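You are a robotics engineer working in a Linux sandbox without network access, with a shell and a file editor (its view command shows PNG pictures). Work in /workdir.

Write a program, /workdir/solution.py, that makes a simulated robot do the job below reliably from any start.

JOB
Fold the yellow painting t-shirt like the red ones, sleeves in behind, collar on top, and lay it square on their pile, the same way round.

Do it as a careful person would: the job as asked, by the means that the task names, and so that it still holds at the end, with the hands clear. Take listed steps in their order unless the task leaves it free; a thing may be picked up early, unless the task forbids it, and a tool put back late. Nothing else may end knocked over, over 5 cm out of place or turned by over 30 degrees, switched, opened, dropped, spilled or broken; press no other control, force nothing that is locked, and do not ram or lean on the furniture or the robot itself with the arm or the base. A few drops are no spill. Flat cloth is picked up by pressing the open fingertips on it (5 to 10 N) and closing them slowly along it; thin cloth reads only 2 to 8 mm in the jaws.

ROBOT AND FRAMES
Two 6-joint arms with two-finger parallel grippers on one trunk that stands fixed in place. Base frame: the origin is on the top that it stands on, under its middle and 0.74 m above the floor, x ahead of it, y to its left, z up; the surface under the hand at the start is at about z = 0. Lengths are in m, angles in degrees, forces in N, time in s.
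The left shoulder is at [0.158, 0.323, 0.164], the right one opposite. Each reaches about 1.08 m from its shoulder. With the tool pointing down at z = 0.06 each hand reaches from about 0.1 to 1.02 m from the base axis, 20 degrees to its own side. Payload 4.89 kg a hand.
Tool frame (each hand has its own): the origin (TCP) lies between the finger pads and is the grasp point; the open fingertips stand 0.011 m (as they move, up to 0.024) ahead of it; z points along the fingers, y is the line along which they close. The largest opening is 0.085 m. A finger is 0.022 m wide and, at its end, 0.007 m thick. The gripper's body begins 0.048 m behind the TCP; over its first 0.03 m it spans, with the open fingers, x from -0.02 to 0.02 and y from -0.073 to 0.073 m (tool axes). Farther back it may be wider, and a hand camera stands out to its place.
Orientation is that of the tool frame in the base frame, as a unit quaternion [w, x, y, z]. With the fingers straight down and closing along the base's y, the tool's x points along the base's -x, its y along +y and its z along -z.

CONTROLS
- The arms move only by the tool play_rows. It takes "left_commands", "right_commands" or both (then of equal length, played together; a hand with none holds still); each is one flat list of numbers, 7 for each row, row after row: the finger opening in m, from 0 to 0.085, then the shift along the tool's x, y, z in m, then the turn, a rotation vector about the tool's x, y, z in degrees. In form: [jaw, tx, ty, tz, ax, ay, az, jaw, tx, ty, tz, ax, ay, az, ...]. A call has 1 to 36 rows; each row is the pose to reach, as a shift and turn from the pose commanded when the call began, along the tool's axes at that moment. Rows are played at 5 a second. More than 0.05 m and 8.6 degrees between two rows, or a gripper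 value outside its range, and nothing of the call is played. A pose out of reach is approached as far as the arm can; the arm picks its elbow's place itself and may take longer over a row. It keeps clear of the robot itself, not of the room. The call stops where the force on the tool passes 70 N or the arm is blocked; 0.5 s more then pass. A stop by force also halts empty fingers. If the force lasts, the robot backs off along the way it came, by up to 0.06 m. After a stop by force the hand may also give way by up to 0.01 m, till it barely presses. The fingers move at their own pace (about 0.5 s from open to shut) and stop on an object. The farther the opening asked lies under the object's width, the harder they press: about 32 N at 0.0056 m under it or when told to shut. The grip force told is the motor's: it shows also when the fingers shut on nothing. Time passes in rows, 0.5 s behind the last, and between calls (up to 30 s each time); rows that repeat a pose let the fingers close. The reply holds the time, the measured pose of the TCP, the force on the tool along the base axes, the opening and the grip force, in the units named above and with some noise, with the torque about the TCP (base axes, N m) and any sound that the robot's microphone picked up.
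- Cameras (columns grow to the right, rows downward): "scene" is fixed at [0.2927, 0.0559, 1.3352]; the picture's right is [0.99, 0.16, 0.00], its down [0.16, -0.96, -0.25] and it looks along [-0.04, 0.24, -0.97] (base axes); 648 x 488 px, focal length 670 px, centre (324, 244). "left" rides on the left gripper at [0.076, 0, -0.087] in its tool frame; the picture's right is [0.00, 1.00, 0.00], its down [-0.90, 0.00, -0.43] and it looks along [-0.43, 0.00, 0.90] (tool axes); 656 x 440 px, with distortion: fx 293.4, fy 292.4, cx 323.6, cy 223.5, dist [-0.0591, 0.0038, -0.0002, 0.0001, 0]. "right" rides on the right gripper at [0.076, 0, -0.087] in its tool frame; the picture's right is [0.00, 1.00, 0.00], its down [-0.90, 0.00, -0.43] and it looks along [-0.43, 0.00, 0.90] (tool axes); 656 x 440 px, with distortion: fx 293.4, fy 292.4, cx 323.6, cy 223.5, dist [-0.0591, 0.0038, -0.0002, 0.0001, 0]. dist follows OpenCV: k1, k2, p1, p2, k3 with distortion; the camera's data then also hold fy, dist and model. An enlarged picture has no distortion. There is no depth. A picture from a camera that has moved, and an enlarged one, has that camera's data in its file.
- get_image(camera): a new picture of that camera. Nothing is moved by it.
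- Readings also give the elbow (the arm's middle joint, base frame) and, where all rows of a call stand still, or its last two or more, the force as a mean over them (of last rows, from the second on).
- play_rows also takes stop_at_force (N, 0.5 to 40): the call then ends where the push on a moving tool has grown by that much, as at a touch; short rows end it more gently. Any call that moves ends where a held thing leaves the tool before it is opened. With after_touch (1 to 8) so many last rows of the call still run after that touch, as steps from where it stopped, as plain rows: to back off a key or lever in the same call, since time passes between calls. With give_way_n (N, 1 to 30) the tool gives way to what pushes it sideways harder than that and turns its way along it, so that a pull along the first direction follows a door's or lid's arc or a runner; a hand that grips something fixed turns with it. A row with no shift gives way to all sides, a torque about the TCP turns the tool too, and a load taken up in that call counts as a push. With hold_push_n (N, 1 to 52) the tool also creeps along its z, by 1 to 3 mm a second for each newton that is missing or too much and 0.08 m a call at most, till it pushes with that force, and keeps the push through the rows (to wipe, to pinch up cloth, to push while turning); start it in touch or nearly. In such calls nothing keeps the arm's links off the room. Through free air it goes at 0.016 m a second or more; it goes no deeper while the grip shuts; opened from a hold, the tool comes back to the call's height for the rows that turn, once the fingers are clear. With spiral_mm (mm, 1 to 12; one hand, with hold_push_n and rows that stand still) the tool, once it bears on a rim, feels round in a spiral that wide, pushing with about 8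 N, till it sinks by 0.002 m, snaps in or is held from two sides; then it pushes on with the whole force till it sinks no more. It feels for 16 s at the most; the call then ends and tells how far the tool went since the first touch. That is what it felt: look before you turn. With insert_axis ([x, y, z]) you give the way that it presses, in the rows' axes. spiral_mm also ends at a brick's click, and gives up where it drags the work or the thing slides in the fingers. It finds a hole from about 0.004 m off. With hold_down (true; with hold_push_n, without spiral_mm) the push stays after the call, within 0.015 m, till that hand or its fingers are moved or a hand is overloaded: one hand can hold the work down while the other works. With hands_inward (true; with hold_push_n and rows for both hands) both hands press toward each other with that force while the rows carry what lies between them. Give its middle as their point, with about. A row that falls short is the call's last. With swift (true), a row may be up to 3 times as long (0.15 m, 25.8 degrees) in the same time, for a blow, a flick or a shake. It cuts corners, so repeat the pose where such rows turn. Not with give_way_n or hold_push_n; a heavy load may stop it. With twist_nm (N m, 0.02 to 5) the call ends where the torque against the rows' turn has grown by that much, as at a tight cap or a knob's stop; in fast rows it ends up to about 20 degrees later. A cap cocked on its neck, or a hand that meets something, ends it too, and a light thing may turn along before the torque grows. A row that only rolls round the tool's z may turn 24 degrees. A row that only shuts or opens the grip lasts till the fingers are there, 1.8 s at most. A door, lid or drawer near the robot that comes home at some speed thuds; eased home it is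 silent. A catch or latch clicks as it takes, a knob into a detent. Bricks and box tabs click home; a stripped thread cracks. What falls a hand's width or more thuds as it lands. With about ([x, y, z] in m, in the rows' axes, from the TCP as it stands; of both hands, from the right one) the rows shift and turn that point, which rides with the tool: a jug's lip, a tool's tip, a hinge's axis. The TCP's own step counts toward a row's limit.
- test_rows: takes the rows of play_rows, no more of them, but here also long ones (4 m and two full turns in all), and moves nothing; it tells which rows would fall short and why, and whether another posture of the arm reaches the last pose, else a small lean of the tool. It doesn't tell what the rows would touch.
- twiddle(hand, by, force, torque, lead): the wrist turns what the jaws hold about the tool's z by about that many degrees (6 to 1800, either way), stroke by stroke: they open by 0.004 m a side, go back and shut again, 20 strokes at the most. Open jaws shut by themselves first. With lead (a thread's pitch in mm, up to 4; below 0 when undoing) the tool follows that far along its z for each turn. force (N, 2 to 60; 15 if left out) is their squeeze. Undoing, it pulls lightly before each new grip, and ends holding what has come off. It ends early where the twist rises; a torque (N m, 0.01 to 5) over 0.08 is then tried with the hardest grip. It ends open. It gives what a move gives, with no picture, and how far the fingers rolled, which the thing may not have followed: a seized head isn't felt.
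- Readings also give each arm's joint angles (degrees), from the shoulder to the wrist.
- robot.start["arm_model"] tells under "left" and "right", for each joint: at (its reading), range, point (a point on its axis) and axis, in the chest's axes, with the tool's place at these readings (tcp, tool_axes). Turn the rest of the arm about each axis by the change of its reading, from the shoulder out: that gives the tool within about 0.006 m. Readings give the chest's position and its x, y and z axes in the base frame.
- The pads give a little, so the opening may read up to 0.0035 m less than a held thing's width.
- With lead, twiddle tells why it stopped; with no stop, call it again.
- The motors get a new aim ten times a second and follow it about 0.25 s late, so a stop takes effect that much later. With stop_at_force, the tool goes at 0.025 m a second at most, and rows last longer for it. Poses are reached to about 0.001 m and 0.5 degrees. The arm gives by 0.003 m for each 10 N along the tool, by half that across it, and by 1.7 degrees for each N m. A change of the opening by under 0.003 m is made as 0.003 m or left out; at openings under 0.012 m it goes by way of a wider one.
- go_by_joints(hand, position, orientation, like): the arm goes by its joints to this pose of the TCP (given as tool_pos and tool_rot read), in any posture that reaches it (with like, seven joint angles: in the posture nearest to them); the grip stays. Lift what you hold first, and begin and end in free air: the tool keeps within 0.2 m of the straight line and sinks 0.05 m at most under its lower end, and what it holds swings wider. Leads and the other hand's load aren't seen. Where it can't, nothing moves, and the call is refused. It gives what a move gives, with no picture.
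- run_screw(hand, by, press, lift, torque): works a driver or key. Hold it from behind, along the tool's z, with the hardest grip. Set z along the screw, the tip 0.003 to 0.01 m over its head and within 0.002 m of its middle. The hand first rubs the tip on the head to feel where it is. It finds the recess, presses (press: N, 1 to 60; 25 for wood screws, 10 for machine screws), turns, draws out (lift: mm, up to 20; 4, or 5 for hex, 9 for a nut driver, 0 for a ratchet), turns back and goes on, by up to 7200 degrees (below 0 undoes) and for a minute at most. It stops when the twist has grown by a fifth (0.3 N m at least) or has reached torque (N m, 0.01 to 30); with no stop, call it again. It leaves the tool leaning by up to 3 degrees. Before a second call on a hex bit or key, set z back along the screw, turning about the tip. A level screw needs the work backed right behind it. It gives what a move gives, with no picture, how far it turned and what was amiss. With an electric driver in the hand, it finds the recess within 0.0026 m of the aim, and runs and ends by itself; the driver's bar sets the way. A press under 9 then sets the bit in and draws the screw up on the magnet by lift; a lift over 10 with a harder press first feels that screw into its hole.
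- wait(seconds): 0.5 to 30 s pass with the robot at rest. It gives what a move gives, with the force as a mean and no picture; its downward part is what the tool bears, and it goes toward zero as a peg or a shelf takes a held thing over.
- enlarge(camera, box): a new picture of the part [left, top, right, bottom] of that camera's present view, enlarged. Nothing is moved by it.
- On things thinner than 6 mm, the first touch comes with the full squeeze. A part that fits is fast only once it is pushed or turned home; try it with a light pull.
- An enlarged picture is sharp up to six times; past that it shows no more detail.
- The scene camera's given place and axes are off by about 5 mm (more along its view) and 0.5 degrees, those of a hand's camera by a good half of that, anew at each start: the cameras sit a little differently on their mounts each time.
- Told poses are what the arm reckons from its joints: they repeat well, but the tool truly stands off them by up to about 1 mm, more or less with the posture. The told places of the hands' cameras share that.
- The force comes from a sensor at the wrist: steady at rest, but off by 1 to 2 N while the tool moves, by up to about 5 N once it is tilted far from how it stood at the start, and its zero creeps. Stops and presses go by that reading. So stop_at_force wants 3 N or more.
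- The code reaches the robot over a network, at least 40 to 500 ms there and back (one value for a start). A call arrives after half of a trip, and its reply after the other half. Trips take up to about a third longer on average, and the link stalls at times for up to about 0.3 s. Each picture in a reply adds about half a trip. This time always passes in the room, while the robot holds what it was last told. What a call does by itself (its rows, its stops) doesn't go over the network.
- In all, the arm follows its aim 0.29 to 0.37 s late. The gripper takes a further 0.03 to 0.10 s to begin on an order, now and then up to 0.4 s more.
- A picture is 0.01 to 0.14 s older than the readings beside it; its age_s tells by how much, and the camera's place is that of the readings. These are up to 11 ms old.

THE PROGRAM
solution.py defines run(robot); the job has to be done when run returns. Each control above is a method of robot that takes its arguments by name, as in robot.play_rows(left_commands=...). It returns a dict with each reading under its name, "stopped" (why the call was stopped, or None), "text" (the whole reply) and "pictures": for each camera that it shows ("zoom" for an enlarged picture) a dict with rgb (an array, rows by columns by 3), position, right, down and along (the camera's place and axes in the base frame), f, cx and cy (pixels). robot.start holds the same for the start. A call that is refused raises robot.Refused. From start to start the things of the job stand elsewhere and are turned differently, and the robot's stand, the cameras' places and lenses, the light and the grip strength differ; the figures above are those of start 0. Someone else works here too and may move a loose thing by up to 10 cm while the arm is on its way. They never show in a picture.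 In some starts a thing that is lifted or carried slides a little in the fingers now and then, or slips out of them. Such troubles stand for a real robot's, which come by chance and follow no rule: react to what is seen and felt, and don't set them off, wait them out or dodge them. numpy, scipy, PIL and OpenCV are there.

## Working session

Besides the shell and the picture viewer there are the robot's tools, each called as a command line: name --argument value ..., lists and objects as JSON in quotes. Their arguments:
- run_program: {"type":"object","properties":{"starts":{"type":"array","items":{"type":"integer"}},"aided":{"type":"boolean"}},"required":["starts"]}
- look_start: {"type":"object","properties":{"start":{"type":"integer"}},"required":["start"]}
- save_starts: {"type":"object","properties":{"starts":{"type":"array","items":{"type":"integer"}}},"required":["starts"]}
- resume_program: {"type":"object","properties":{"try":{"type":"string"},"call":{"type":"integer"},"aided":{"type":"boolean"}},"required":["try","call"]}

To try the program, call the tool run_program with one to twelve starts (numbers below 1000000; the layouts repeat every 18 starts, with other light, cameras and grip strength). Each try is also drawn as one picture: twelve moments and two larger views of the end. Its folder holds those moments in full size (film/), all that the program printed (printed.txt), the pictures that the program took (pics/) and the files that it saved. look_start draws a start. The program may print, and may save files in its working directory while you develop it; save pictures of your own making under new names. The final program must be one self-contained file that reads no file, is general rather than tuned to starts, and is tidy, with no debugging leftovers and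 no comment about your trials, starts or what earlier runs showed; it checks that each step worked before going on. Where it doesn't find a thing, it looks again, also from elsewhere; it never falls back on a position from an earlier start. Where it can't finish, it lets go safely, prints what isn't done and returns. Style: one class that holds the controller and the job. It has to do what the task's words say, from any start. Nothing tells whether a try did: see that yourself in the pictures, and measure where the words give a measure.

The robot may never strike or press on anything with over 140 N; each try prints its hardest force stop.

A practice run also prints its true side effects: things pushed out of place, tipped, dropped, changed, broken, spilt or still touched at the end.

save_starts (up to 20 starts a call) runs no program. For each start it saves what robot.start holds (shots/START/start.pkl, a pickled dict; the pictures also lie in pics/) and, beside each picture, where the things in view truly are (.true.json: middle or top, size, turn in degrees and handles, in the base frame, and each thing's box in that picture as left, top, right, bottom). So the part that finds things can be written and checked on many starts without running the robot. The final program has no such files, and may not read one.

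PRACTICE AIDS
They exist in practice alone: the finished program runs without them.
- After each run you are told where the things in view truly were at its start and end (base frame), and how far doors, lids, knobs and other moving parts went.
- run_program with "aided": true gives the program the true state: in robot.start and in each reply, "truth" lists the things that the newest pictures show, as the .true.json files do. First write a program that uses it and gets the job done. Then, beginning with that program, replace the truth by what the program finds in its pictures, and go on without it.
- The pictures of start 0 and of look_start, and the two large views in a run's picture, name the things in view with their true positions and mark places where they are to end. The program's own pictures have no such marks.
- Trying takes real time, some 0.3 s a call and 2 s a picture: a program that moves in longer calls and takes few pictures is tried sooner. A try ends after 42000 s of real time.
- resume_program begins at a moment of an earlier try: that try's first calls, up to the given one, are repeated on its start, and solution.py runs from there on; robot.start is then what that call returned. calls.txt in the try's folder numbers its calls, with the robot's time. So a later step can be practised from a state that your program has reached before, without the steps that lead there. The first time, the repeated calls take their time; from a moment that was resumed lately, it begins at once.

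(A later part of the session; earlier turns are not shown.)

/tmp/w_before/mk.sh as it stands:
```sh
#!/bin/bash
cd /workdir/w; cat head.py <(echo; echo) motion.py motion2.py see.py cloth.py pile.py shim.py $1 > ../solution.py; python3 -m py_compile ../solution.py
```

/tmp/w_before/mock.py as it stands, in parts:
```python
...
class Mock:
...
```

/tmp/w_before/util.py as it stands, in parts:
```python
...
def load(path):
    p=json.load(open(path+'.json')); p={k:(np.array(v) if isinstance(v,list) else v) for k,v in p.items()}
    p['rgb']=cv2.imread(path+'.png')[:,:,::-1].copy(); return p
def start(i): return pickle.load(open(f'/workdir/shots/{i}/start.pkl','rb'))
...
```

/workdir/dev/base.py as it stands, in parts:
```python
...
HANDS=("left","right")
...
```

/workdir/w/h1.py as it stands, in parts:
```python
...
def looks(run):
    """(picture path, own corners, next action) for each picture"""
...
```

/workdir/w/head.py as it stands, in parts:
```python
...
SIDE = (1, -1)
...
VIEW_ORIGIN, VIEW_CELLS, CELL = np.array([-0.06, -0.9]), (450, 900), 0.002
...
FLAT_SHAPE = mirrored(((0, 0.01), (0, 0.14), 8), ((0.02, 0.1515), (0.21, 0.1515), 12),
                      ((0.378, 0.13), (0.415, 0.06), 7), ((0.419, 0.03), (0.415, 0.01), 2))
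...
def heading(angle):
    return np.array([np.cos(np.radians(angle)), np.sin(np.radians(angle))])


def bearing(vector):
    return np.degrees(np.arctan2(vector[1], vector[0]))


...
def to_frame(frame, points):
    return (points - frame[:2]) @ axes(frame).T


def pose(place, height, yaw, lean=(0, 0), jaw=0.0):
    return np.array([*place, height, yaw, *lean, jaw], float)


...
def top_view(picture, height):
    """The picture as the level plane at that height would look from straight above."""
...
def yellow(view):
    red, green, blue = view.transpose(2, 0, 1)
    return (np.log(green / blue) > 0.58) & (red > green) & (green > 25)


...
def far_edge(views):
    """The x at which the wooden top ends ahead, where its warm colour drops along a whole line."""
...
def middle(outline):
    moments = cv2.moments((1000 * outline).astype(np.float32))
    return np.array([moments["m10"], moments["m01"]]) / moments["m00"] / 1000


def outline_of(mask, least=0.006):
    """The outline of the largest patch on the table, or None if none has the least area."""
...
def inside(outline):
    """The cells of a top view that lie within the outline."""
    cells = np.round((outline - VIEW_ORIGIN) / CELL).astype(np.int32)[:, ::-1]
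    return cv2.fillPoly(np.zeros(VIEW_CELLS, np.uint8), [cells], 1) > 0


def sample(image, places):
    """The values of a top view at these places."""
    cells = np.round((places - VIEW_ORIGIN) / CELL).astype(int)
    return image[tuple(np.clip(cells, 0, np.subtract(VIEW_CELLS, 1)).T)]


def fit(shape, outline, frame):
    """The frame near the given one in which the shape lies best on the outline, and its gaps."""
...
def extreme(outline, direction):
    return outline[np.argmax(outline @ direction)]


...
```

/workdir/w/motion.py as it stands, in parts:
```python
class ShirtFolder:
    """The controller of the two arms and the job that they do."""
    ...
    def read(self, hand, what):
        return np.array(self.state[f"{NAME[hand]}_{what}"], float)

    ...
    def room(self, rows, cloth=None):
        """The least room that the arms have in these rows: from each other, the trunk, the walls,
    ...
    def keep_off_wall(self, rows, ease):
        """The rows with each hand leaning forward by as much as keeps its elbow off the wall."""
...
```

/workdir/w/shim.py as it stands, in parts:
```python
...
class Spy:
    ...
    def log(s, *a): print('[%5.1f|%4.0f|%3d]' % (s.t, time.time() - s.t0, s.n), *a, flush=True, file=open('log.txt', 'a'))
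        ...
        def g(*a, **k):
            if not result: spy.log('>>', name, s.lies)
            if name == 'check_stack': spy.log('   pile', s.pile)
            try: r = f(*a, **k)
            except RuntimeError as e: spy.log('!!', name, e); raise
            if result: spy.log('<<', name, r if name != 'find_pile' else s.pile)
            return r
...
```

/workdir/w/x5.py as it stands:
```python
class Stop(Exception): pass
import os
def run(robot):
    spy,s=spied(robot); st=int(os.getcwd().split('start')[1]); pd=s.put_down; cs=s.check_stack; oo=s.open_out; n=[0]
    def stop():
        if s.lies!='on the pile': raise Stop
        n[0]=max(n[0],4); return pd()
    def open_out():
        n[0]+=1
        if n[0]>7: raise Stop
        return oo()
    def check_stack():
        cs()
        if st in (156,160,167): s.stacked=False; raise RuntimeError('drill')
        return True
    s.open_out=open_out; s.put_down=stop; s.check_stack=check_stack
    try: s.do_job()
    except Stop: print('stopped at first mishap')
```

View /tmp/m.png

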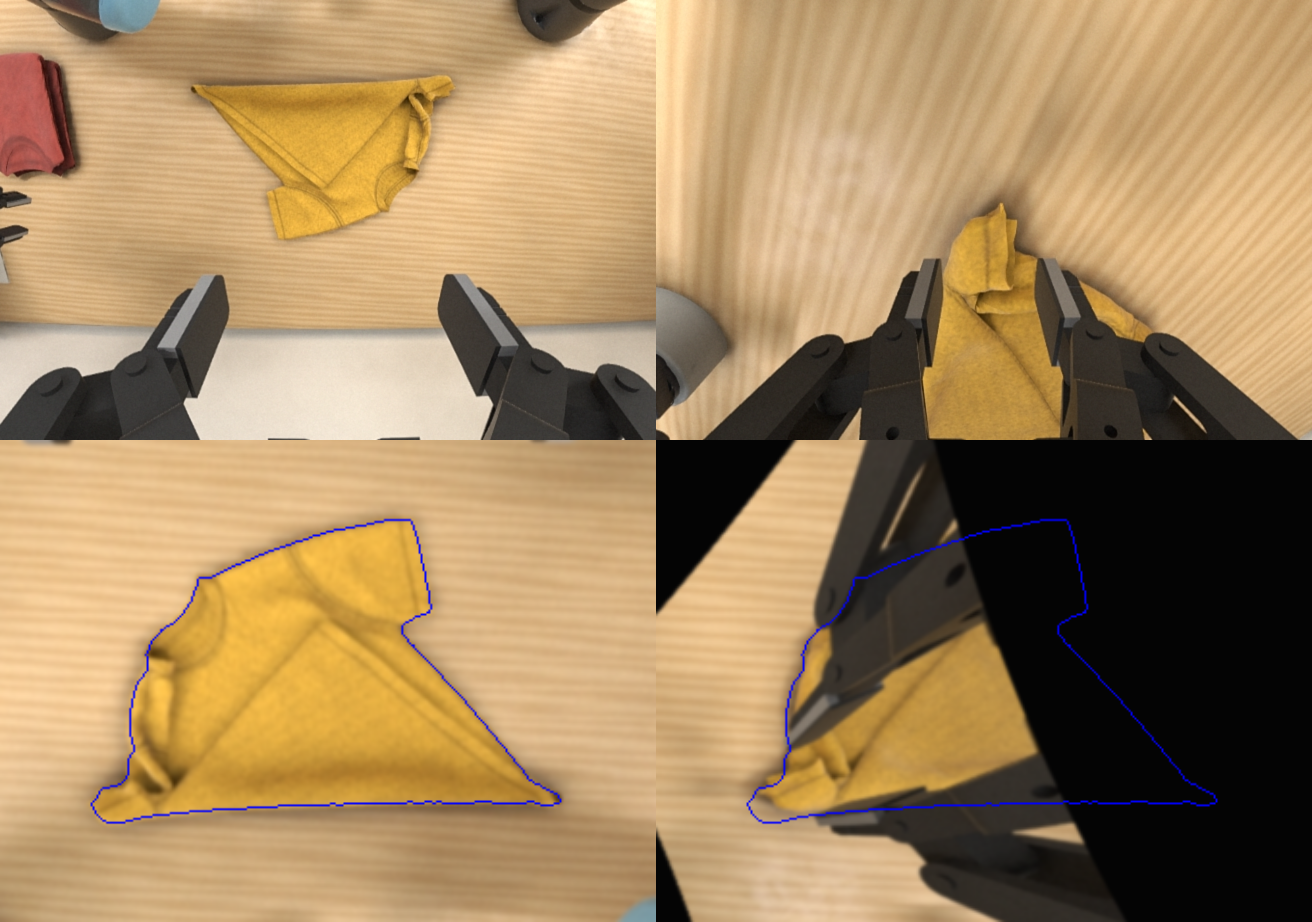

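```bash
cd /workdir/w; cat > g8.py <<'E'
# still_there statistics
from h1 import *
import pickle
data=[]
for run in sorted(sum([glob.glob('/workdir/runs/%s_start*'%r) for r in sys.argv[1:]],[])):
    try: K=looks(run)
    except Exception as e: print(run,e); continue
    L=open(run+'/log.txt').read().split('\n'); gi=[i for i,l in enumerate(L) if 'get_image' in l]
    for k,i in enumerate(gi):
        nxt=next((x for x in L[i+1:i+6] if '>>' in x or '<<' in x or 'rows' in x),'')
        if 'still_there' not in nxt: continue
        act=next(l for l in L[i::-1] if '>>' in l).split('>> ')[1]
        if 'on the pile' in act: continue
        j=k-1
        while 'find_pile' in K[j][2]: j-=1
        o=outline_of(yellow(top_view(load(K[j][0]),0.012 if 'fetch' in act else 0.006)))
        if o is None: continue
        b=load(K[k][0]); h='l' if 'left' in K[k][0] else 'r'
        m=re.search(h+r'\[([-\d. ]*)\] F',next(l for l in L[i::-1] if ' rows ' in l and ' '+h+'[' in l))
        place=np.array(list(map(float,m[1].split())))[:2]
        v=top_view(b,0.008); c=np.round((place-VIEW_ORIGIN)/CELL).astype(int)
        data.append((run[-12:],act.split()[0],place,o,K[k][0]))
pickle.dump(data,open('/tmp/still.pkl','wb')); print(len(data))
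E
python3 g8.py 032 033; cat > g9.py <<'E'
from h1 import *
data=pickle.load(open('/tmp/still.pkl','rb'))
def old(view,place,outline):
    spots = place + np.array([radius * heading(angle) for radius in (0.01, 0.02, 0.03, 0.04) for angle in range(0, 360, 15)])
    return (sample(yellow(view), spots) != sample(inside(outline), spots)).mean()
def new(view,place,outline):
    spots = place + np.array([radius * heading(angle) for radius in (0.01, 0.02, 0.03, 0.04) for angle in range(0, 360, 15)])
    spots=spots[sample(view,spots)[:,0]>1.25*sample(view,spots)[:,2]]
    return (sample(yellow(view), spots) != sample(inside(outline), spots)).mean() if len(spots) else 0,len(spots)
R=[]; rng=np.random.default_rng(0)
for n,act,place,o,p in data:
    v=top_view(load(p),0.008)
    d=[(lambda s:(old(v,place+0,o+s),new(v,place,o+s)[0]))(r*heading(rng.uniform(0,360))) for r in (0.02,0.04,0.08)]
    R.append((old(v,place,o),*new(v,place,o),*np.ravel(d),n,act))
R.sort(reverse=True)
for r in R[:14]: print(np.round(r[:9],2),r[9:])
A=np.array([r[:9] for r in R]); print(np.percentile(A,[0,10,25,50,90,99,100],axis=0).round(2))
E
python3 g9.py
```

```text
182
[ 0.32  0.32 96.    0.43  0.43  0.32  0.32  0.21  0.21] ('033_start165', 'spread')
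[ 0.31  0.31 96.    0.5   0.5   0.4   0.4   0.28  0.28] ('033_start165', 'spread')
[ 0.3   0.3  96.    0.42  0.42  0.58  0.58  0.68  0.68] ('033_start165', 'spread')
[ 0.27  0.27 96.    0.38  0.38  0.58  0.58  0.4   0.4 ] ('033_start165', 'spread')
[ 0.22  0.22 96.    0.11  0.11  0.38  0.38  0.43  0.43] ('033_start162', 'spread')
[ 0.2   0.2  96.    0.18  0.18  0.32  0.32  0.39  0.39] ('032_start146', 'fold_up')
[ 0.2   0.17 90.    0.19  0.2   0.34  0.3   0.68  0.69] ('033_start160', 'trail')
[ 0.19  0.19 96.    0.35  0.35  0.38  0.38  0.47  0.47] ('032_start151', 'trail')
[ 0.19  0.19 96.    0.35  0.35  0.03  0.03  0.56  0.56] ('033_start164', 'fold_side')
[ 0.19  0.19 96.    0.31  0.31  0.47  0.47  0.34  0.34] ('033_start169', 'spread')
[ 0.19  0.19 96.    0.16  0.16  0.36  0.36  0.52  0.52] ('033_start162', 'fold_side')
[ 0.18  0.18 96.    0.43  0.43  0.26  0.26  0.49  0.49] ('032_start147', 'spread')
[ 0.18  0.18 96.    0.41  0.41  0.29  0.29  0.27  0.27] ('033_start164', 'fold_side')
[ 0.18  0.18 96.    0.38  0.38  0.56  0.56  0.52  0.52] ('033_start162', 'fetch_pile')
[[ 0.    0.   85.    0.    0.    0.02  0.02  0.1   0.1 ]
 [ 0.02  0.02 95.    0.15  0.15  0.23  0.22  0.27  0.26]
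 [ 0.04  0.04 96.    0.2   0.2   0.31  0.3   0.4   0.4 ]
 [ 0.08  0.08 96.    0.26  0.26  0.45  0.45  0.52  0.52]
 [ 0.17  0.17 96.    0.39  0.38  0.57  0.58  0.73  0.73]
 [ 0.3   0.3  96.    0.46  0.46  0.66  0.66  0.86  0.86]
 [ 0.32  0.32 96.    0.5   0.5   0.7   0.7   0.94  0.94]]
```

```bash
cd /workdir/w; python3 sq.py 7 033:163; grep -v ' rows ' ../runs/033_start163/log.txt | grep -E '>>|!!|stretch|shirt_frame' | cut -c1-100 | tr '\n' ';' | sed -E 's/\[[^]]*\|[^]]*\] //g'
```

```text
>> open_out heaped;>> trail heaped;>> open_out trailed;>> return_pile trailed;>> spread trailed;<< stretch 0.41312499999999996;>> open_out spread;>> spread spread;<< stretch 0.43229166666666663;>> open_out spread;>> lay_by_hem spread;<< stretch 0.284;>> open_out by the hem;<< shirt_frame None;>> trail by the hem;>> open_out trailed;>> return_pile trailed;>> spread trailed;<< stretch 0.46;>> open_out spread;>> spread spread;<< stretch 0.445625;
```

View /tmp/m.png

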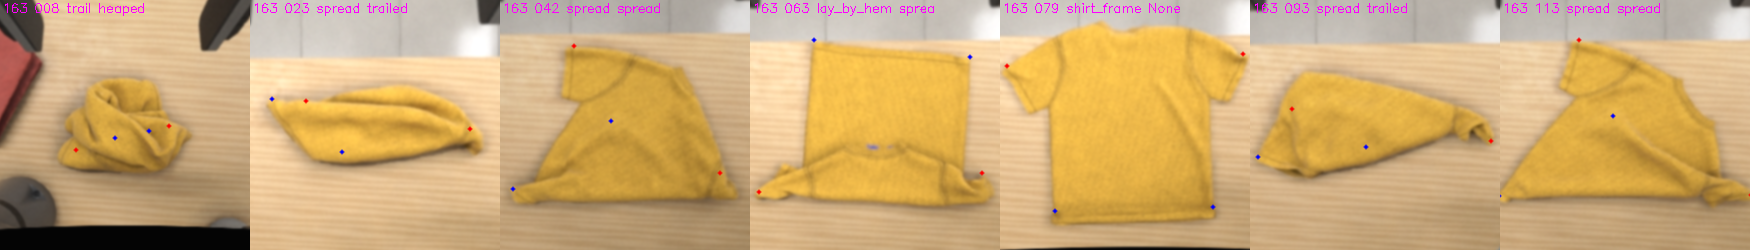

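```bash
cd /workdir/w; cat mock.py; cat t14.py; python3 - <<'E'
from h1 import *
print([(i,round(float(far_edge(top_view(p,0) for p in start(i)['pictures'].values())),3)) for i in range(18)])
for run in sorted(glob.glob('/workdir/runs/03[23]_start*')):
    K=looks(run); st=int(run.split('start')[1]); f=-1 if st%18 in(3,7,11) else 1
    k=[k for k in K if 'shirt_frame' in k[2]]
    if not k: continue
    p,own,_=k[0]; o=outline_of(yellow(top_view(load(p),0.006)))
    hem=extreme(o,-f*X)[0]; fr,g=fit(FLAT_SHAPE,o,np.array([hem,middle(o)[1],bearing(f*X)]))
    e=far_edge(top_view(load(run+'/pics/000_'+c),0) for c in ('scene','left','right'))
    print(st,st%18,'edge %.3f'%e,fr.round(3),'gaps %.4f %.3f'%(g.mean(),g.max()),'len %.3f'%np.ptp(to_frame(fr,o)[:,0]),'hem',own[:2,0])
E
```

```text
# kinematic stand-in: python3 mock.py start  (pictures are drawn from simple polygons)
import sys,os,runpy,copy; sys.path.insert(0,'/workdir/w')
from util import *
from scipy.spatial.transform import Rotation as Rot
class Refused(Exception): pass
class Mock:
    Refused=Refused
    def __init__(s,i,things):
        s.start=start(i); s.t=0; s.things=things; s.P={}; s.w={}
        for h in('left','right'): s.P[h]=np.array(s.start[h+'_tool_pos']),Rot.from_quat(np.roll(s.start[h+'_tool_rot'],-1)).as_matrix(); s.w[h]=0.085
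    def rep(s):
        r={'stopped':None,'text':'','t':s.t}
        for h,(p,R) in s.P.items():
            r[h+'_tool_pos']=np.round(p,4).tolist(); r[h+'_tool_rot']=np.roll(Rot.from_matrix(R).as_quat(),1).tolist(); r[h+'_wrist_force']=[0,0,7 if p[2]<0.028 else 0]; r[h+'_width']=round(max(0.005,s.w[h]),3)
        return r
    def play_rows(s,**k):
        for h in s.P:
            if h+'_commands' in k:
                rows=np.reshape(k[h+'_commands'],(-1,7)); p0,R0=s.P[h]; n=len(rows); assert n<=36
                for r in rows:
                    p,R=p0+R0@r[1:4],R0@Rot.from_rotvec(np.radians(r[4:])).as_matrix()
                    assert np.linalg.norm(p-s.P[h][0])<=0.05 and np.degrees(Rot.from_matrix(R.T@s.P[h][1]).magnitude())<=8.6 and 0<=r[0]<=0.085
                    s.P[h]=p,R; s.w[h]=r[0]
        s.t+=0.7+0.2*n; return s.rep()
    def get_image(s,camera):
        p,R=s.P[camera]; C=np.array([[0,1,0],[-0.9018,0,-0.4322],[-0.4322,0,0.9018]])@R.T
        pic=dict(position=p+R@[0.076,0,-0.087],right=C[0],down=C[1],along=C[2],f=293.,cx=328,cy=220); im=np.full((440,656,3),(200,170,135),np.uint8)
        v,u=np.indices((440,656)); ray=np.dstack([(u-327.5)/293,(v-219.5)/293,u*0+1.])@C; ray[...,2]=np.minimum(ray[...,2],-1e-3)
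        for col,z,poly in (s.things() if callable(s.things) else s.things):
            top=cv2.fillPoly(np.zeros((2000,1000),np.uint8),[np.round((poly+[0.1,1])*1000).astype(np.int32)],1)
            q=((pic['position']+ray*((z-pic['position'][2])/ray[...,2:]))[...,:2]+[0.1,1])*1000
            im[cv2.remap(top,np.clip(q,-5,3000).astype(np.float32),None,cv2.INTER_NEAREST)>0]=col
        pic['rgb']=im; return {'pictures':{camera:pic}}
    def enlarge(s,camera,box): return {'pictures':{'zoom':s.get_image(camera)['pictures'][camera]}}
    def test_rows(s,**k): return {'text':''}
def pile_polys(G,f):
    S=G['PILE_SHAPE']; n=len(S)//2; poly=np.vstack([S[:n],S[n:][::-1]]); a=np.radians(np.arange(-80,81,10))
    ring=np.vstack([np.c_[np.cos(a),np.sin(a)]*0.05,np.c_[np.cos(a),np.sin(a)][::-1]*0.047])+[-0.092,0]
    return [((190,80,80),0.034,G['to_table'](f,poly)),((150,60,60),0.034,G['to_table'](f,ring))]
# replay real looks through the planner on the mock
from h1 import *
from mock import Mock
class Got(Exception): pass
for run in sorted(sum((glob.glob('/workdir/runs/%s*'%r) for r in sys.argv[1:]),[])):
    st=int(run.split('start')[1]); out=[]
    for p,own,nxt in looks(run):
        m=re.match(r'>> (trail|spread|lay_by_hem) (.*)',nxt)
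        if not m: continue
        s=ShirtFolder(Mock(st%18,[])); s.look(WORK_SPOT,0.245); v=top_view(load(p),0.006); o=outline_of(yellow(v)); s.find_shirt=lambda *a:(v,o); s.lies=m[2]; s.still_there=lambda *a:True
        try: s.open_out(); out.append(s.lies)
        except RuntimeError as e: out.append('!!'+str(e))
    print(st,out)
[(0, 0.572), (1, 0.52), (2, 0.572), (3, 0.726), (4, 0.574), (5, 0.566), (6, 0.568), (7, 0.728), (8, 0.568), (9, 0.568), (10, 0.52), (11, 0.734), (12, 0.518), (13, 0.566), (14, 0.522), (15, 0.57), (16, 0.57), (17, 0.52)]
144 0 edge 0.570 [0.13  0.002 4.995] gaps 0.0041 0.032 len 0.431 hem [0.156 0.171]
146 2 edge 0.568 [0.141 0.007 2.569] gaps 0.0063 0.016 len 0.414 hem [0.163 0.164]
147 3 edge 0.722 [   0.644   -0.001 -178.687] gaps 0.0054 0.014 len 0.418 hem [0.637 0.623]
148 4 edge 0.570 [ 0.15  -0.001 -0.109] gaps 0.0049 0.011 len 0.432 hem [0.149 0.156]
149 5 edge 0.570 [0.143 0.002 1.963] gaps 0.0049 0.010 len 0.432 hem [0.15  0.141]
150 6 edge 0.566 [ 0.134 -0.001  3.304] gaps 0.0096 0.025 len 0.406 hem [0.157 0.175]
151 7 edge 0.728 [   0.65     0.001 -179.966] gaps 0.0036 0.009 len 0.426 hem [0.653 0.64 ]
152 8 edge 0.570 [ 0.136 -0.005  1.448] gaps 0.0025 0.007 len 0.432 hem [0.133 0.137]
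154 10 edge 0.520 [0.126 0.006 2.773] gaps 0.0052 0.021 len 0.423 hem [0.144 0.126]
155 11 edge 0.728 [   0.65     0.    -179.568] gaps 0.0040 0.009 len 0.426 hem [0.648 0.645]
156 12 edge 0.518 [ 0.135 -0.002 -1.039] gaps 0.0054 0.032 len 0.406 hem [0.144 0.144]
157 13 edge 0.568 [ 0.146 -0.004  0.222] gaps 0.0055 0.011 len 0.435 hem [0.146 0.143]
158 14 edge 0.520 [ 0.136 -0.    -1.58 ] gaps 0.0062 0.029 len 0.410 hem [0.139 0.148]
159 15 edge 0.570 [ 0.151 -0.003 -0.947] gaps 0.0037 0.007 len 0.431 hem [0.147 0.15 ]
160 16 edge 0.570 [ 0.149 -0.007  0.489] gaps 0.0066 0.013 len 0.436 hem [0.162 0.157]
161 17 edge 0.520 [ 0.133  0.001 -1.431] gaps 0.0062 0.024 len 0.417 hem [0.131 0.141]
162 0 edge 0.570 [ 0.151 -0.003 -1.4  ] gaps 0.0056 0.011 len 0.438 hem [0.155 0.155]
163 1 edge 0.518 [ 0.14  -0.002  1.478] gaps 0.0080 0.036 len 0.400 hem [0.172 0.165]
164 2 edge 0.568 [ 0.145 -0.006  0.219] gaps 0.0042 0.010 len 0.433 hem [0.147 0.154]
167 5 edge 0.570 [ 0.153 -0.005  0.4  ] gaps 0.0040 0.009 len 0.433 hem [0.152 0.148]
169 7 edge 0.724 [   0.639    0.004 -179.944] gaps 0.0036 0.009 len 0.426 hem [0.63  0.633]
```

```bash
cd /workdir/w; cat t9.py; cat x7.py; cat shapes.py; cat t13.py | head -40
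```

```text
from mock import *
G=runpy.run_path('/workdir/solution.py'); os.makedirs('/tmp/t9_'+sys.argv[1],exist_ok=True); os.chdir('/tmp/t9_'+sys.argv[1]); open('res.txt','w'); G['run'](Mock(int(sys.argv[1]),[])); print(open('res.txt').read())
exec(open('/workdir/w/shapes.py').read())
class Got(Exception): pass
def run(robot):
    spy,s=spied(robot); s.look(WORK_SPOT,0.245); f=s.facing; al=s.allowed; n=[0]
    def allowed(r):
        ok=al(r); n[0]+=1
        if ok: k=[i for i,q in enumerate(r) if 0 in q and q[0][2]==0][0]; raise Got([r[k][h][3:6].round().tolist() for h in HANDS])
        return ok
    s.allowed=allowed
    for hem in ((0.095,0.11,0.125,0.14) if f>0 else (0.64,0.66,0.68)):
      for y,a in ((0,0),(0.04,-6),(-0.03,9)):
        out=[]
        for P,act in ((FLATP,lambda:s.fold_side(1)),(HALFP,lambda:s.fold_side(-1)),(STRIPP,s.fold_up)):
            o=dense(to_table(np.array([hem,y,a+90-90*f]),P)); s.find_shirt=lambda *a:(None,o); n[0]=0
            try: act()
            except Got as g: out.append('%d %s'%(n[0],str(g).replace('.0','').replace(' ','')))
            except RuntimeError as e: out.append('%d NO'%n[0])
        print(hem,y,a,' | '.join(out),file=open('res.txt','a'))
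def sym(h): h=np.array(h); return np.vstack([h,(h*[1,-1])[::-1]])
def dense(P): return outline_of(inside(np.array(P)))
FLATP=sym([(0,0.152),(0.25,0.152),(0.235,0.19),(0.32,0.225),(0.378,0.13),(0.425,0.05)])
HALFP=np.c_[FLATP[:,0],np.minimum(FLATP[:,1],0.088)]
STRIPP=sym([(0,0.087),(0.395,0.085),(0.425,0.05)])
PACKP=sym([(0.204,0.09),(0.395,0.085),(0.425,0.05)])
from h1 import *
from mock import Mock
st=int(sys.argv[1]); p=np.array(eval(sys.argv[2])); s=ShirtFolder(Mock(st,[])); print(st,s.edge)
for g in s.places_for(p):
    if s.can_slide(p,g):
        m=[m for m in (0,0.005,0.012,0.02,0.028) if any(s.layings(g,0.13,m))]
        if m: print(g.round(2).tolist(),m[-1],'B' if s.can_slide(g,p) else '',end=' | ')
print()
```

```bash
cd /workdir/w; ls ../runs/033_start163/film ../runs/033_start163; python3 sq.py 5 033:156:4:9 033:158:4:9 033:161:4:9 033:159:4:9
```

```text
../runs/033_start163:
calls.txt
film
film.png
log.txt
pics
printed.txt
solution.py

../runs/033_start163/film:
00_0s.png
01_6s.png
02_30s.png
03_51s.png
04_63s.png
05_90s.png
06_102s.png
07_123s.png
08_146s.png
09_167s.png
10_207s.png
11_222s.png
```

View /tmp/m.png

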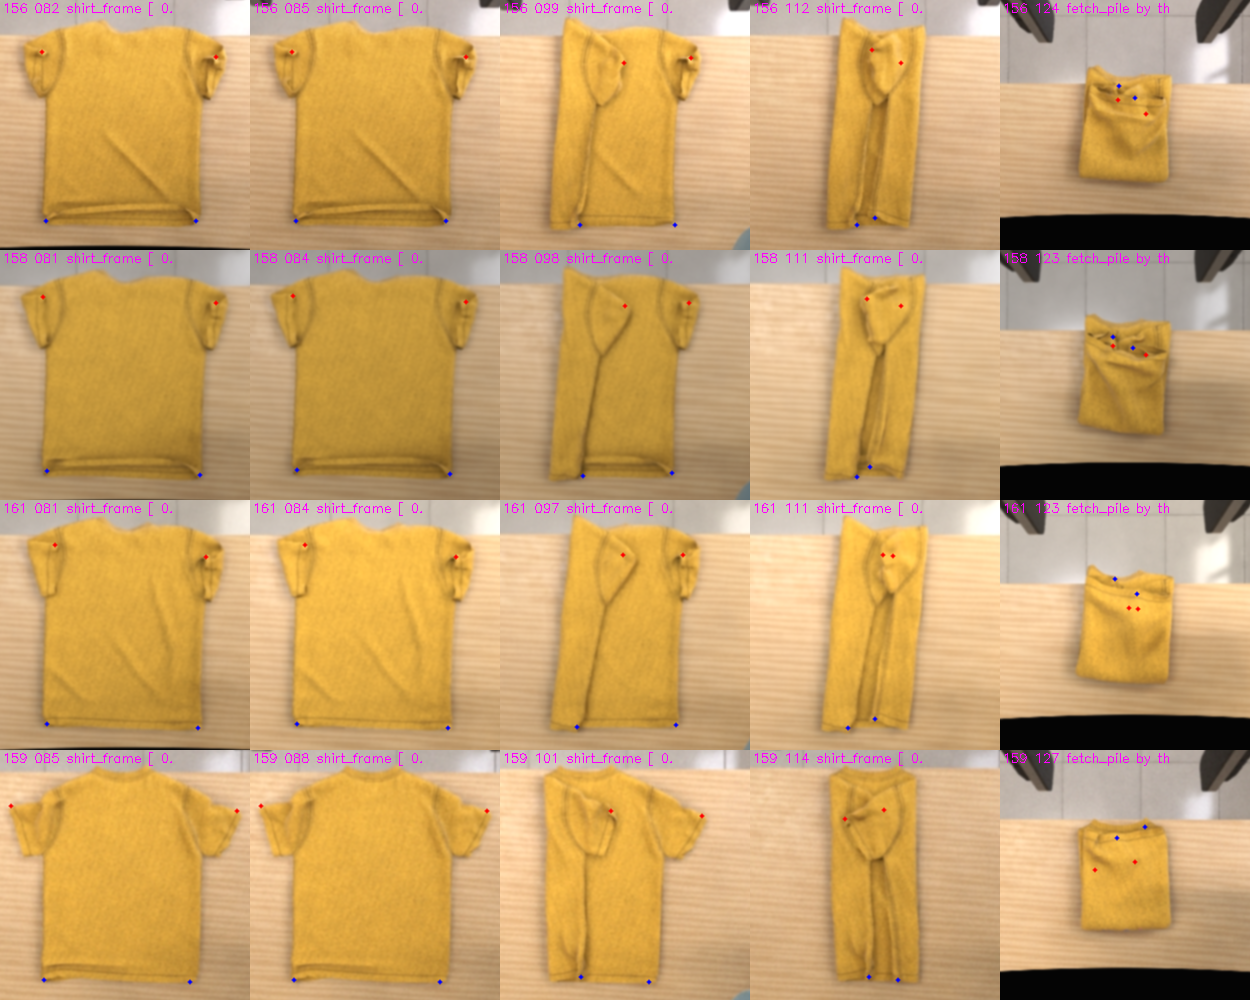

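```bash
cd /workdir/w; sed -i 's/(0.095,0.11,0.125,0.14)/(0.07,0.08,0.095,0.11,0.125)/' x7.py; ./mk.sh x7.py; python3 t9.py 12; cat > t15.py <<'E'
from h1 import *
from mock import Mock
for st in (12,0):
  s=ShirtFolder(Mock(st,[])); print(s.edge,s.arms[0])
  for end in np.arange(0.05,0.19,0.02):
    out=[]
    for yaw in (90,):
      for lean in (0,10,20,30):
        r=np.array([[pose((end,0.14*SIDE[h]),0.011,-yaw*SIDE[h],(lean,0)) for h in HANDS]]); k=s.keep_off_wall(r,0)
        out.append('%d/%d:%.3f'%(lean,k[0,0,4],s.room(k)))
    print(round(end,2),*out)
E
python3 t15.py; ./mk.sh x5.py
```

```text
0.07 0 0 1 [[-180,0,0],[180,0,0]] | 1 [[-180,0,-0],[180,0,-0]] | 1 [[-90,0,0],[90,0,-0]]
0.07 0.04 -6 1 [[-185,0,-0],[175,0,-0]] | 1 [[-186,0,-0],[174,0,-0]] | 0 NO
0.07 -0.03 9 1 [[-170,0,0],[190,0,0]] | 1 [[-171,0,0],[189,0,0]] | 0 NO
0.08 0 0 1 [[-180,0,0],[180,0,0]] | 1 [[-180,0,0],[180,0,0]] | 1 [[-90,0,0],[90,0,-0]]
0.08 0.04 -6 1 [[-185,0,-0],[175,0,-0]] | 1 [[-186,0,-0],[174,0,-0]] | 1 [[-96,6,7],[84,4,-8]]
0.08 -0.03 9 1 [[-170,0,0],[190,0,0]] | 1 [[-171,0,0],[189,0,0]] | 1 [[-81,5,1],[99,5,1]]
0.095 0 0 1 [[-180,0,0],[180,0,0]] | 1 [[-180,0,-0],[180,0,-0]] | 1 [[-90,0,0],[90,0,-0]]
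0.095 0.04 -6 1 [[-185,0,-0],[175,0,-0]] | 1 [[-186,0,-0],[174,0,-0]] | 1 [[-96,0,0],[84,0,-0]]
0.095 -0.03 9 1 [[-170,0,0],[190,0,0]] | 1 [[-171,0,0],[189,0,0]] | 1 [[-81,0,0],[99,0,0]]
0.11 0 0 1 [[-180,0,0],[180,0,0]] | 1 [[-180,0,0],[180,0,0]] | 1 [[-90,0,0],[90,0,-0]]
0.11 0.04 -6 1 [[-185,0,-0],[175,0,-0]] | 1 [[-186,0,-0],[174,0,-0]] | 1 [[-96,0,0],[84,0,-0]]
0.11 -0.03 9 1 [[-170,0,0],[190,0,0]] | 1 [[-171,0,0],[189,0,0]] | 1 [[-81,0,0],[99,0,0]]
0.125 0 0 1 [[-180,0,0],[180,0,0]] | 1 [[-180,0,0],[180,0,0]] | 1 [[-90,0,0],[90,0,-0]]
0.125 0.04 -6 1 [[-185,0,-0],[175,0,-0]] | 1 [[-186,0,-0],[174,0,-0]] | 1 [[-96,0,0],[84,0,-0]]
0.125 -0.03 9 1 [[-170,0,0],[190,0,0]] | 1 [[-171,0,0],[189,0,0]] | 1 [[-81,0,0],[99,0,0]]

0.518 {'base': array([0.06 , 0.42 , 0.164]), 'shoulder': np.float64(0.13795234684484348), 'upper': np.float64(0.4250330019652199), 'fore': np.float64(0.39194560353668145), 'offset': np.float64(0.1340178722787061), 'wrist': np.float64(0.09997082991282465), 'hand': np.float64(0.24205042260543413)}
0.05 0/0:0.032 10/10:0.035 20/20:0.034 30/30:0.032
0.07 0/0:0.032 10/10:0.035 20/20:0.034 30/30:0.032
0.09 0/0:0.033 10/10:0.035 20/20:0.034 30/30:0.032
0.11 0/0:0.035 10/10:0.035 20/20:0.034 30/30:0.032
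0.13 0/0:0.035 10/10:0.035 20/20:0.034 30/30:0.032
0.15 0/0:0.035 10/10:0.035 20/20:0.034 30/30:0.032
0.17 0/0:0.035 10/10:0.035 20/20:0.034 30/30:0.032
0.19 0/0:0.035 10/10:0.035 20/20:0.034 30/30:0.032
0.5720000000000001 {'base': array([0.06 , 0.42 , 0.164]), 'shoulder': np.float64(0.13795698605000034), 'upper': np.float64(0.42501240293023584), 'fore': np.float64(0.39203513872391343), 'offset': np.float64(0.13392478720362672), 'wrist': np.float64(0.09997803592234186), 'hand': np.float64(0.24202713990455077)}
0.05 0/0:0.032 10/10:0.035 20/20:0.034 30/30:0.032
0.07 0/0:0.032 10/10:0.035 20/20:0.034 30/30:0.032
0.09 0/0:0.034 10/10:0.035 20/20:0.034 30/30:0.032
0.11 0/0:0.035 10/10:0.035 20/20:0.034 30/30:0.032
0.13 0/0:0.035 10/10:0.035 20/20:0.034 30/30:0.032
0.15 0/0:0.035 10/10:0.035 20/20:0.034 30/30:0.032
0.17 0/0:0.035 10/10:0.035 20/20:0.034 30/30:0.032
0.19 0/0:0.035 10/10:0.035 20/20:0.034 30/30:0.032
```

```bash
cd /workdir/runs; for r in 010 015 020 022 025 028 030 031 032 033; do f=$(ls -d ${r}_* | head -1); echo $f $(grep -h -E 'end, onward =|end = .*facing' $f/solution.py | cut -c1-150); done; grep -l 'res.txt' */solution.py; for f in $(ls */res.txt 2>/dev/null| head -3); do echo $f; cat $f; done; ls 033_start156 033_start156/film
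```

```text
010_start0
015_start0
020_start0
022_start0
025_start108 end, onward = (max(0.15, self.edge - 0.405), -X) if self.facing > 0 else (self.edge - 0.1, 0.4 003_start0 004_start0 005_start0 006_start0 007_start0 008_start0 009_start0 010_start0 011_start0 012_start0 013_start0 014_start0 015_start0 016_start0 017_start0 018_start0 019_start0 020_start0 021_start1 021_start10 021_start11 021_start14 021_start15 021_start3 021_start4 021_start7 022_start0 022_start1 022_start11 022_start14 022_start3 022_start5 023_start18 023_start19 023_start38 023_start41 023_start61 023_start71 024_start1 025_start108 025_start109 025_start110 025_start112 025_start114 025_start116 026_start1 027_start1 028_start0 028_start1 028_start3 029_start126 029_start127 029_start129 029_start131 029_start134 029_start135 030_start3 031_start1 032_start144 032_start145 032_start146 032_start147 032_start148 032_start149 032_start150 032_start151 032_start152 032_start153 032_start154 032_start155 033_start156 033_start157 033_start158 033_start159 033_start160 033_start161 033_start162 033_start163 033_start164 033_start165 033_start167 033_start169 X)
028_start0 end, onward = (max(0.15, self.edge - 0.405), -X) if self.facing > 0 else (self.edge - 0.1, 0.4 003_start0 004_start0 005_start0 006_start0 007_start0 008_start0 009_start0 010_start0 011_start0 012_start0 013_start0 014_start0 015_start0 016_start0 017_start0 018_start0 019_start0 020_start0 021_start1 021_start10 021_start11 021_start14 021_start15 021_start3 021_start4 021_start7 022_start0 022_start1 022_start11 022_start14 022_start3 022_start5 023_start18 023_start19 023_start38 023_start41 023_start61 023_start71 024_start1 025_start108 025_start109 025_start110 025_start112 025_start114 025_start116 026_start1 027_start1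 028_start0 028_start1 028_start3 029_start126 029_start127 029_start129 029_start131 029_start134 029_start135 030_start3 031_start1 032_start144 032_start145 032_start146 032_start147 032_start148 032_start149 032_start150 032_start151 032_start152 032_start153 032_start154 032_start155 033_start156 033_start157 033_start158 033_start159 033_start160 033_start161 033_start162 033_start163 033_start164 033_start165 033_start167 033_start169 X)
030_start3 end, onward = (max(0.15, self.edge - 0.405), -X) if self.facing > 0 else (self.edge - 0.1, 0.4 003_start0 004_start0 005_start0 006_start0 007_start0 008_start0 009_start0 010_start0 011_start0 012_start0 013_start0 014_start0 015_start0 016_start0 017_start0 018_start0 019_start0 020_start0 021_start1 021_start10 021_start11 021_start14 021_start15 021_start3 021_start4 021_start7 022_start0 022_start1 022_start11 022_start14 022_start3 022_start5 023_start18 023_start19 023_start38 023_start41 023_start61 023_start71 024_start1 025_start108 025_start109 025_start110 025_start112 025_start114 025_start116 026_start1 027_start1 028_start0 028_start1 028_start3 029_start126 029_start127 029_start129 029_start131 029_start134 029_start135 030_start3 031_start1 032_start144 032_start145 032_start146 032_start147 032_start148 032_start149 032_start150 032_start151 032_start152 032_start153 032_start154 032_start155 033_start156 033_start157 033_start158 033_start159 033_start160 033_start161 033_start162 033_start163 033_start164 033_start165 033_start167 033_start169 X)
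031_start1 end, onward = (max(0.15, self.edge - 0.405), -X) if self.facing > 0 else (self.edge - 0.1, 0.4 003_start0 004_start0 005_start0 006_start0 007_start0 008_start0 009_start0 010_start0 011_start0 012_start0 013_start0 014_start0 015_start0 016_start0 017_start0 018_start0 019_start0 020_start0 021_start1 021_start10 021_start11 021_start14 021_start15 021_start3 021_start4 021_start7 022_start0 022_start1 022_start11 022_start14 022_start3 022_start5 023_start18 023_start19 023_start38 023_start41 023_start61 023_start71 024_start1 025_start108 025_start109 025_start110 025_start112 025_start114 025_start116 026_start1 027_start1 028_start0 028_start1 028_start3 029_start126 029_start127 029_start129 029_start131 029_start134 029_start135 030_start3 031_start1 032_start144 032_start145 032_start146 032_start147 032_start148 032_start149 032_start150 032_start151 032_start152 032_start153 032_start154 032_start155 033_start156 033_start157 033_start158 033_start159 033_start160 033_start161 033_start162 033_start163 033_start164 033_start165 033_start167 033_start169 X)
032_start144 end, onward = (max(0.17, self.edge - 0.39), -X) if self.facing > 0 else (self.edge - 0.1, 0.4 003_start0 004_start0 005_start0 006_start0 007_start0 008_start0 009_start0 010_start0 011_start0 012_start0 013_start0 014_start0 015_start0 016_start0 017_start0 018_start0 019_start0 020_start0 021_start1 021_start10 021_start11 021_start14 021_start15 021_start3 021_start4 021_start7 022_start0 022_start1 022_start11 022_start14 022_start3 022_start5 023_start18 023_start19 023_start38 023_start41 023_start61 023_start71 024_start1 025_start108 025_start109 025_start110 025_start112 025_start114 025_start116 026_start1 027_start1 028_start0 028_start1 028_start3 029_start126 029_start127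 029_start129 029_start131 029_start134 029_start135 030_start3 031_start1 032_start144 032_start145 032_start146 032_start147 032_start148 032_start149 032_start150 032_start151 032_start152 032_start153 032_start154 032_start155 033_start156 033_start157 033_start158 033_start159 033_start160 033_start161 033_start162 033_start163 033_start164 033_start165 033_start167 033_start169 X)
033_start156 end, onward = (max(0.17, self.edge - 0.39), -X) if self.facing > 0 else (self.edge - 0.1, 0 003_start0 004_start0 005_start0 006_start0 007_start0 008_start0 009_start0 010_start0 011_start0 012_start0 013_start0 014_start0 015_start0 016_start0 017_start0 018_start0 019_start0 020_start0 021_start1 021_start10 021_start11 021_start14 021_start15 021_start3 021_start4 021_start7 022_start0 022_start1 022_start11 022_start14 022_start3 022_start5 023_start18 023_start19 023_start38 023_start41 023_start61 023_start71 024_start1 025_start108 025_start109 025_start110 025_start112 025_start114 025_start116 026_start1 027_start1 028_start0 028_start1 028_start3 029_start126 029_start127 029_start129 029_start131 029_start134 029_start135 030_start3 031_start1 032_start144 032_start145 032_start146 032_start147 032_start148 032_start149 032_start150 032_start151 032_start152 032_start153 032_start154 032_start155 033_start156 033_start157 033_start158 033_start159 033_start160 033_start161 033_start162 033_start163 033_start164 033_start165 033_start167 033_start169 X)
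028_start0/solution.py
028_start1/solution.py
028_start3/solution.py
030_start3/solution.py
031_start1/solution.py
028_start0/res.txt
0.095 0 0 1 [[-180,0,0],[180,12,0]] | 1 [[-180,12,-0],[180,0,-0]] | 1 [[-180,0,10],[180,-0,-10]]
0.095 0.04 -6 1 [[-185,0,-0],[175,12,-1]] | 5 [[-6,12,-1],[174,0,-0]] | 1 [[-186,1,10],[174,-1,-10]]
0.095 -0.03 9 1 [[-170,0,0],[10,12,2]] | 1 [[-171,0,0],[189,0,0]] | 1 [[-171,-2,10],[189,2,-10]]
0.11 0 0 1 [[-180,0,0],[180,12,0]] | 1 [[-180,12,0],[180,0,0]] | 1 [[-180,0,10],[180,-0,-10]]
0.11 0.04 -6 1 [[-185,0,-0],[175,0,-0]] | 9 [[-6,12,-1],[174,0,-0]] | 1 [[-186,1,10],[174,-1,-10]]
0.11 -0.03 9 1 [[-170,0,0],[10,12,2]] | 1 [[-171,0,0],[189,0,0]] | 1 [[-171,-2,10],[189,2,-10]]
0.125 0 0 9 [[-180,0,0],[180,12,0]] | 9 [[-180,12,0],[180,0,0]] | 1 [[-180,0,10],[180,-0,-10]]
0.125 0.04 -6 1 [[-185,0,-0],[175,0,-0]] | 1 [[-186,0,-0],[174,0,-0]] | 1 [[-186,1,10],[174,-1,-10]]
0.125 -0.03 9 9 [[-170,0,0],[10,12,2]] | 1 [[-171,0,0],[189,0,0]] | 1 [[-171,-2,10],[189,2,-10]]
0.14 0 0 1 [[-180,0,0],[180,0,0]] | 1 [[-180,0,-0],[180,0,-0]] | 1 [[-180,0,10],[180,-0,-10]]
0.14 0.04 -6 1 [[-185,0,-0],[175,0,-0]] | 1 [[-6,0,-0],[174,0,-0]] | 1 [[-186,1,10],[174,-1,-10]]
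0.14 -0.03 9 5 [[-170,0,0],[10,12,2]] | 1 [[-171,0,0],[189,0,0]] | 1 [[-171,-2,10],[189,2,-10]]
028_start1/res.txt
0.095 0 0 1 [[-180,0,0],[180,0,0]] | 1 [[-180,0,-0],[180,0,-0]] | 1 [[-180,0,10],[180,-0,-10]]
0.095 0.04 -6 1 [[-185,0,-0],[175,0,-0]] | 1 [[-186,0,-0],[174,0,-0]] | 1 [[-186,1,10],[174,-1,-10]]
0.095 -0.03 9 1 [[-170,0,0],[190,0,0]] | 1 [[-171,0,0],[189,0,0]] | 1 [[-171,-2,10],[189,2,-10]]
0.11 0 0 1 [[-180,0,0],[180,0,0]] | 1 [[-180,0,0],[180,0,0]] | 1 [[-180,0,10],[180,-0,-10]]
0.11 0.04 -6 1 [[-185,0,-0],[175,0,-0]] | 1 [[-186,0,-0],[174,0,-0]] | 1 [[-186,1,10],[174,-1,-10]]
0.11 -0.03 9 1 [[-170,0,0],[190,0,0]] | 1 [[-171,0,0],[189,0,0]] | 1 [[-171,-2,10],[189,2,-10]]
0.125 0 0 1 [[-180,0,0],[180,0,0]] | 1 [[-180,0,0],[180,0,0]] | 1 [[-180,0,10],[180,-0,-10]]
0.125 0.04 -6 1 [[-185,0,-0],[175,0,-0]] | 1 [[-186,0,-0],[174,0,-0]] | 1 [[-186,1,10],[174,-1,-10]]
0.125 -0.03 9 1 [[-170,0,0],[190,0,0]] | 1 [[-171,0,0],[189,0,0]] | 1 [[-171,-2,10],[189,2,-10]]
0.14 0 0 1 [[-180,0,0],[180,0,0]] | 1 [[-180,0,-0],[180,0,-0]] | 1 [[-180,0,10],[180,-0,-10]]
0.14 0.04 -6 1 [[-185,0,-0],[175,0,-0]] | 1 [[-6,0,-0],[174,0,-0]] | 1 [[-186,1,10],[174,-1,-10]]
0.14 -0.03 9 1 [[-170,0,0],[10,0,0]] | 1 [[-171,0,0],[189,0,0]] | 1 [[-171,-2,10],[189,2,-10]]
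028_start3/res.txt
0.64 0 0 9 [[-180,12,0],[180,0,0]] | 9 [[-180,0,-0],[180,12,-0]] | 1 [[-0,0,10],[-0,-0,-10]]
0.64 0.04 -6 9 [[-185,12,-1],[175,0,-0]] | 1 [[-6,0,-0],[174,0,-0]] | 1 [[-6,1,10],[-6,-1,-10]]
0.64 -0.03 9 1 [[-170,0,0],[10,0,0]] | 1 [[-171,0,0],[189,12,2]] | 1 [[9,-2,10],[9,2,-10]]
0.66 0 0 9 [[0,12,0],[180,0,0]] | 1 [[-180,0,0],[180,0,0]] | 1 [[-0,0,10],[-0,-0,-10]]
0.66 0.04 -6 9 [[-185,12,-1],[175,0,-0]] | 1 [[-6,0,-0],[174,0,-0]] | 1 [[-6,1,10],[-6,-1,-10]]
0.66 -0.03 9 1 [[10,0,0],[10,0,0]] | 1 [[-171,0,0],[189,12,2]] | 1 [[9,-2,10],[9,2,-10]]
0.68 0 0 1 [[-180,0,0],[180,0,0]] | 1 [[-180,0,0],[180,0,0]] | 1 [[-0,0,10],[-0,-0,-10]]
0.68 0.04 -6 9 [[-5,12,-1],[175,0,-0]] | 1 [[-6,0,-0],[-6,0,-0]] | 1 [[-6,1,10],[-6,-1,-10]]
0.68 -0.03 9 1 [[10,0,0],[10,0,0]] | 1 [[-171,0,0],[9,12,2]] | 0 NO
033_start156:
calls.txt
film
film.png
log.txt
pics
printed.txt
solution.py

033_start156/film:
00_0s.png
01_13s.png
02_33s.png
03_50s.png
04_66s.png
05_98s.png
06_111s.png
07_136s.png
08_162s.png
09_196s.png
10_241s.png
11_284s.png
```

View /workdir/runs/033_start156/film.png

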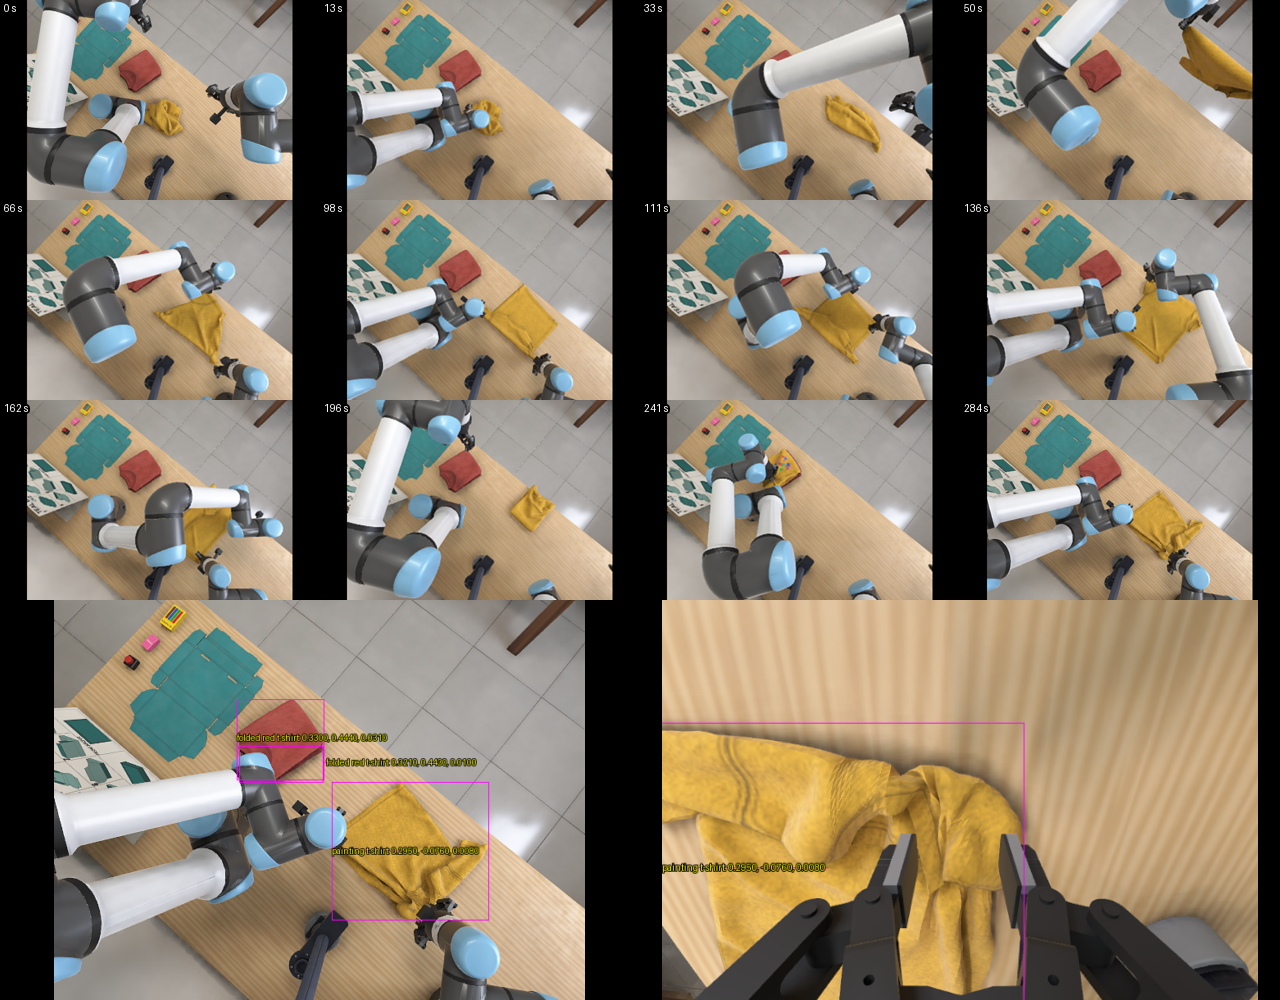

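```bash
cd /workdir/runs; cat 031_start1/res.txt | cut -c1-120; grep test 031_start1/log.txt | cut -c17-170 | sed -E 's/[0-9]+/N/g' | sort | uniq -c | sort -rn | head; for r in 025_start109 029_start127; do echo $r; grep -E '>>|!!|shirt_frame|test' $r/log.txt | sed -E 's/^\[[^]]*\] //' | cut -c1-150 | tail -12; done; diff <(sed -n '/def room/,/return min/p' 028_start1/solution.py) <(sed -n '/def room/,/return min/p' ../solution.py)
```

```text
left 0 0 0.107 0.091 0.034 0.034
left 0 6 0.091 0.071 0.034 0.034
left 0.13 0 0.054 0.034 0.034 0.034
left 0.13 15 0.034 0.034 0.034 0.034
right 0 0 0.107 0.091 0.034 0.034
right 0 6 0.091 0.071 0.034 0.034
right 0.13 0 0.054 0.034 0.034 0.034
right 0.13 15 0.034 0.034 0.034 0.034
     11  test right hand would fall short: row N (row N: the arm would meet the robot's body; short by N.N m and N.N degrees; no clear posture
     11  test left hand would fall short: row N (row N: the arm would meet the robot's body; short by N.N m and N.N degrees; no clear posture 
      1  test right hand would fall short: row N (row N: the arm would meet the robot's body; short by N.N m and N.N degrees; no clear posture 
      1  test left hand would fall short: row N (row N: the arm would meet the robot's body; short by N.N m and N.N degrees; no clear posture r
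025_start109
>> open_out by the hem
<< shirt_frame [0.108 0.004 3.897]
>> fold_side by the hem
<< shirt_frame [0.11  0.006 3.258]
>> fold_side by the hem
<< shirt_frame [0.106 0.005 5.918]
>> fold_up by the hem
<< shirt_frame [0.103 0.008 7.754]
>> stack by the hem
>> fetch_pile by the hem
>> check_stack by the hem
!! check_stack the shirt does not lie square on the pile
029_start127
>> open_out by the hem
<< shirt_frame [ 0.118 -0.003  1.485]
>> fold_side by the hem
<< shirt_frame [ 0.118 -0.     1.456]
>> fold_side by the hem
<< shirt_frame [0.117 0.004 1.062]
>> fold_up by the hem
<< shirt_frame [ 0.115 -0.002  3.225]
>> stack by the hem
>> fetch_pile by the hem
>> check_stack by the hem
>> return_pile by the hem
```

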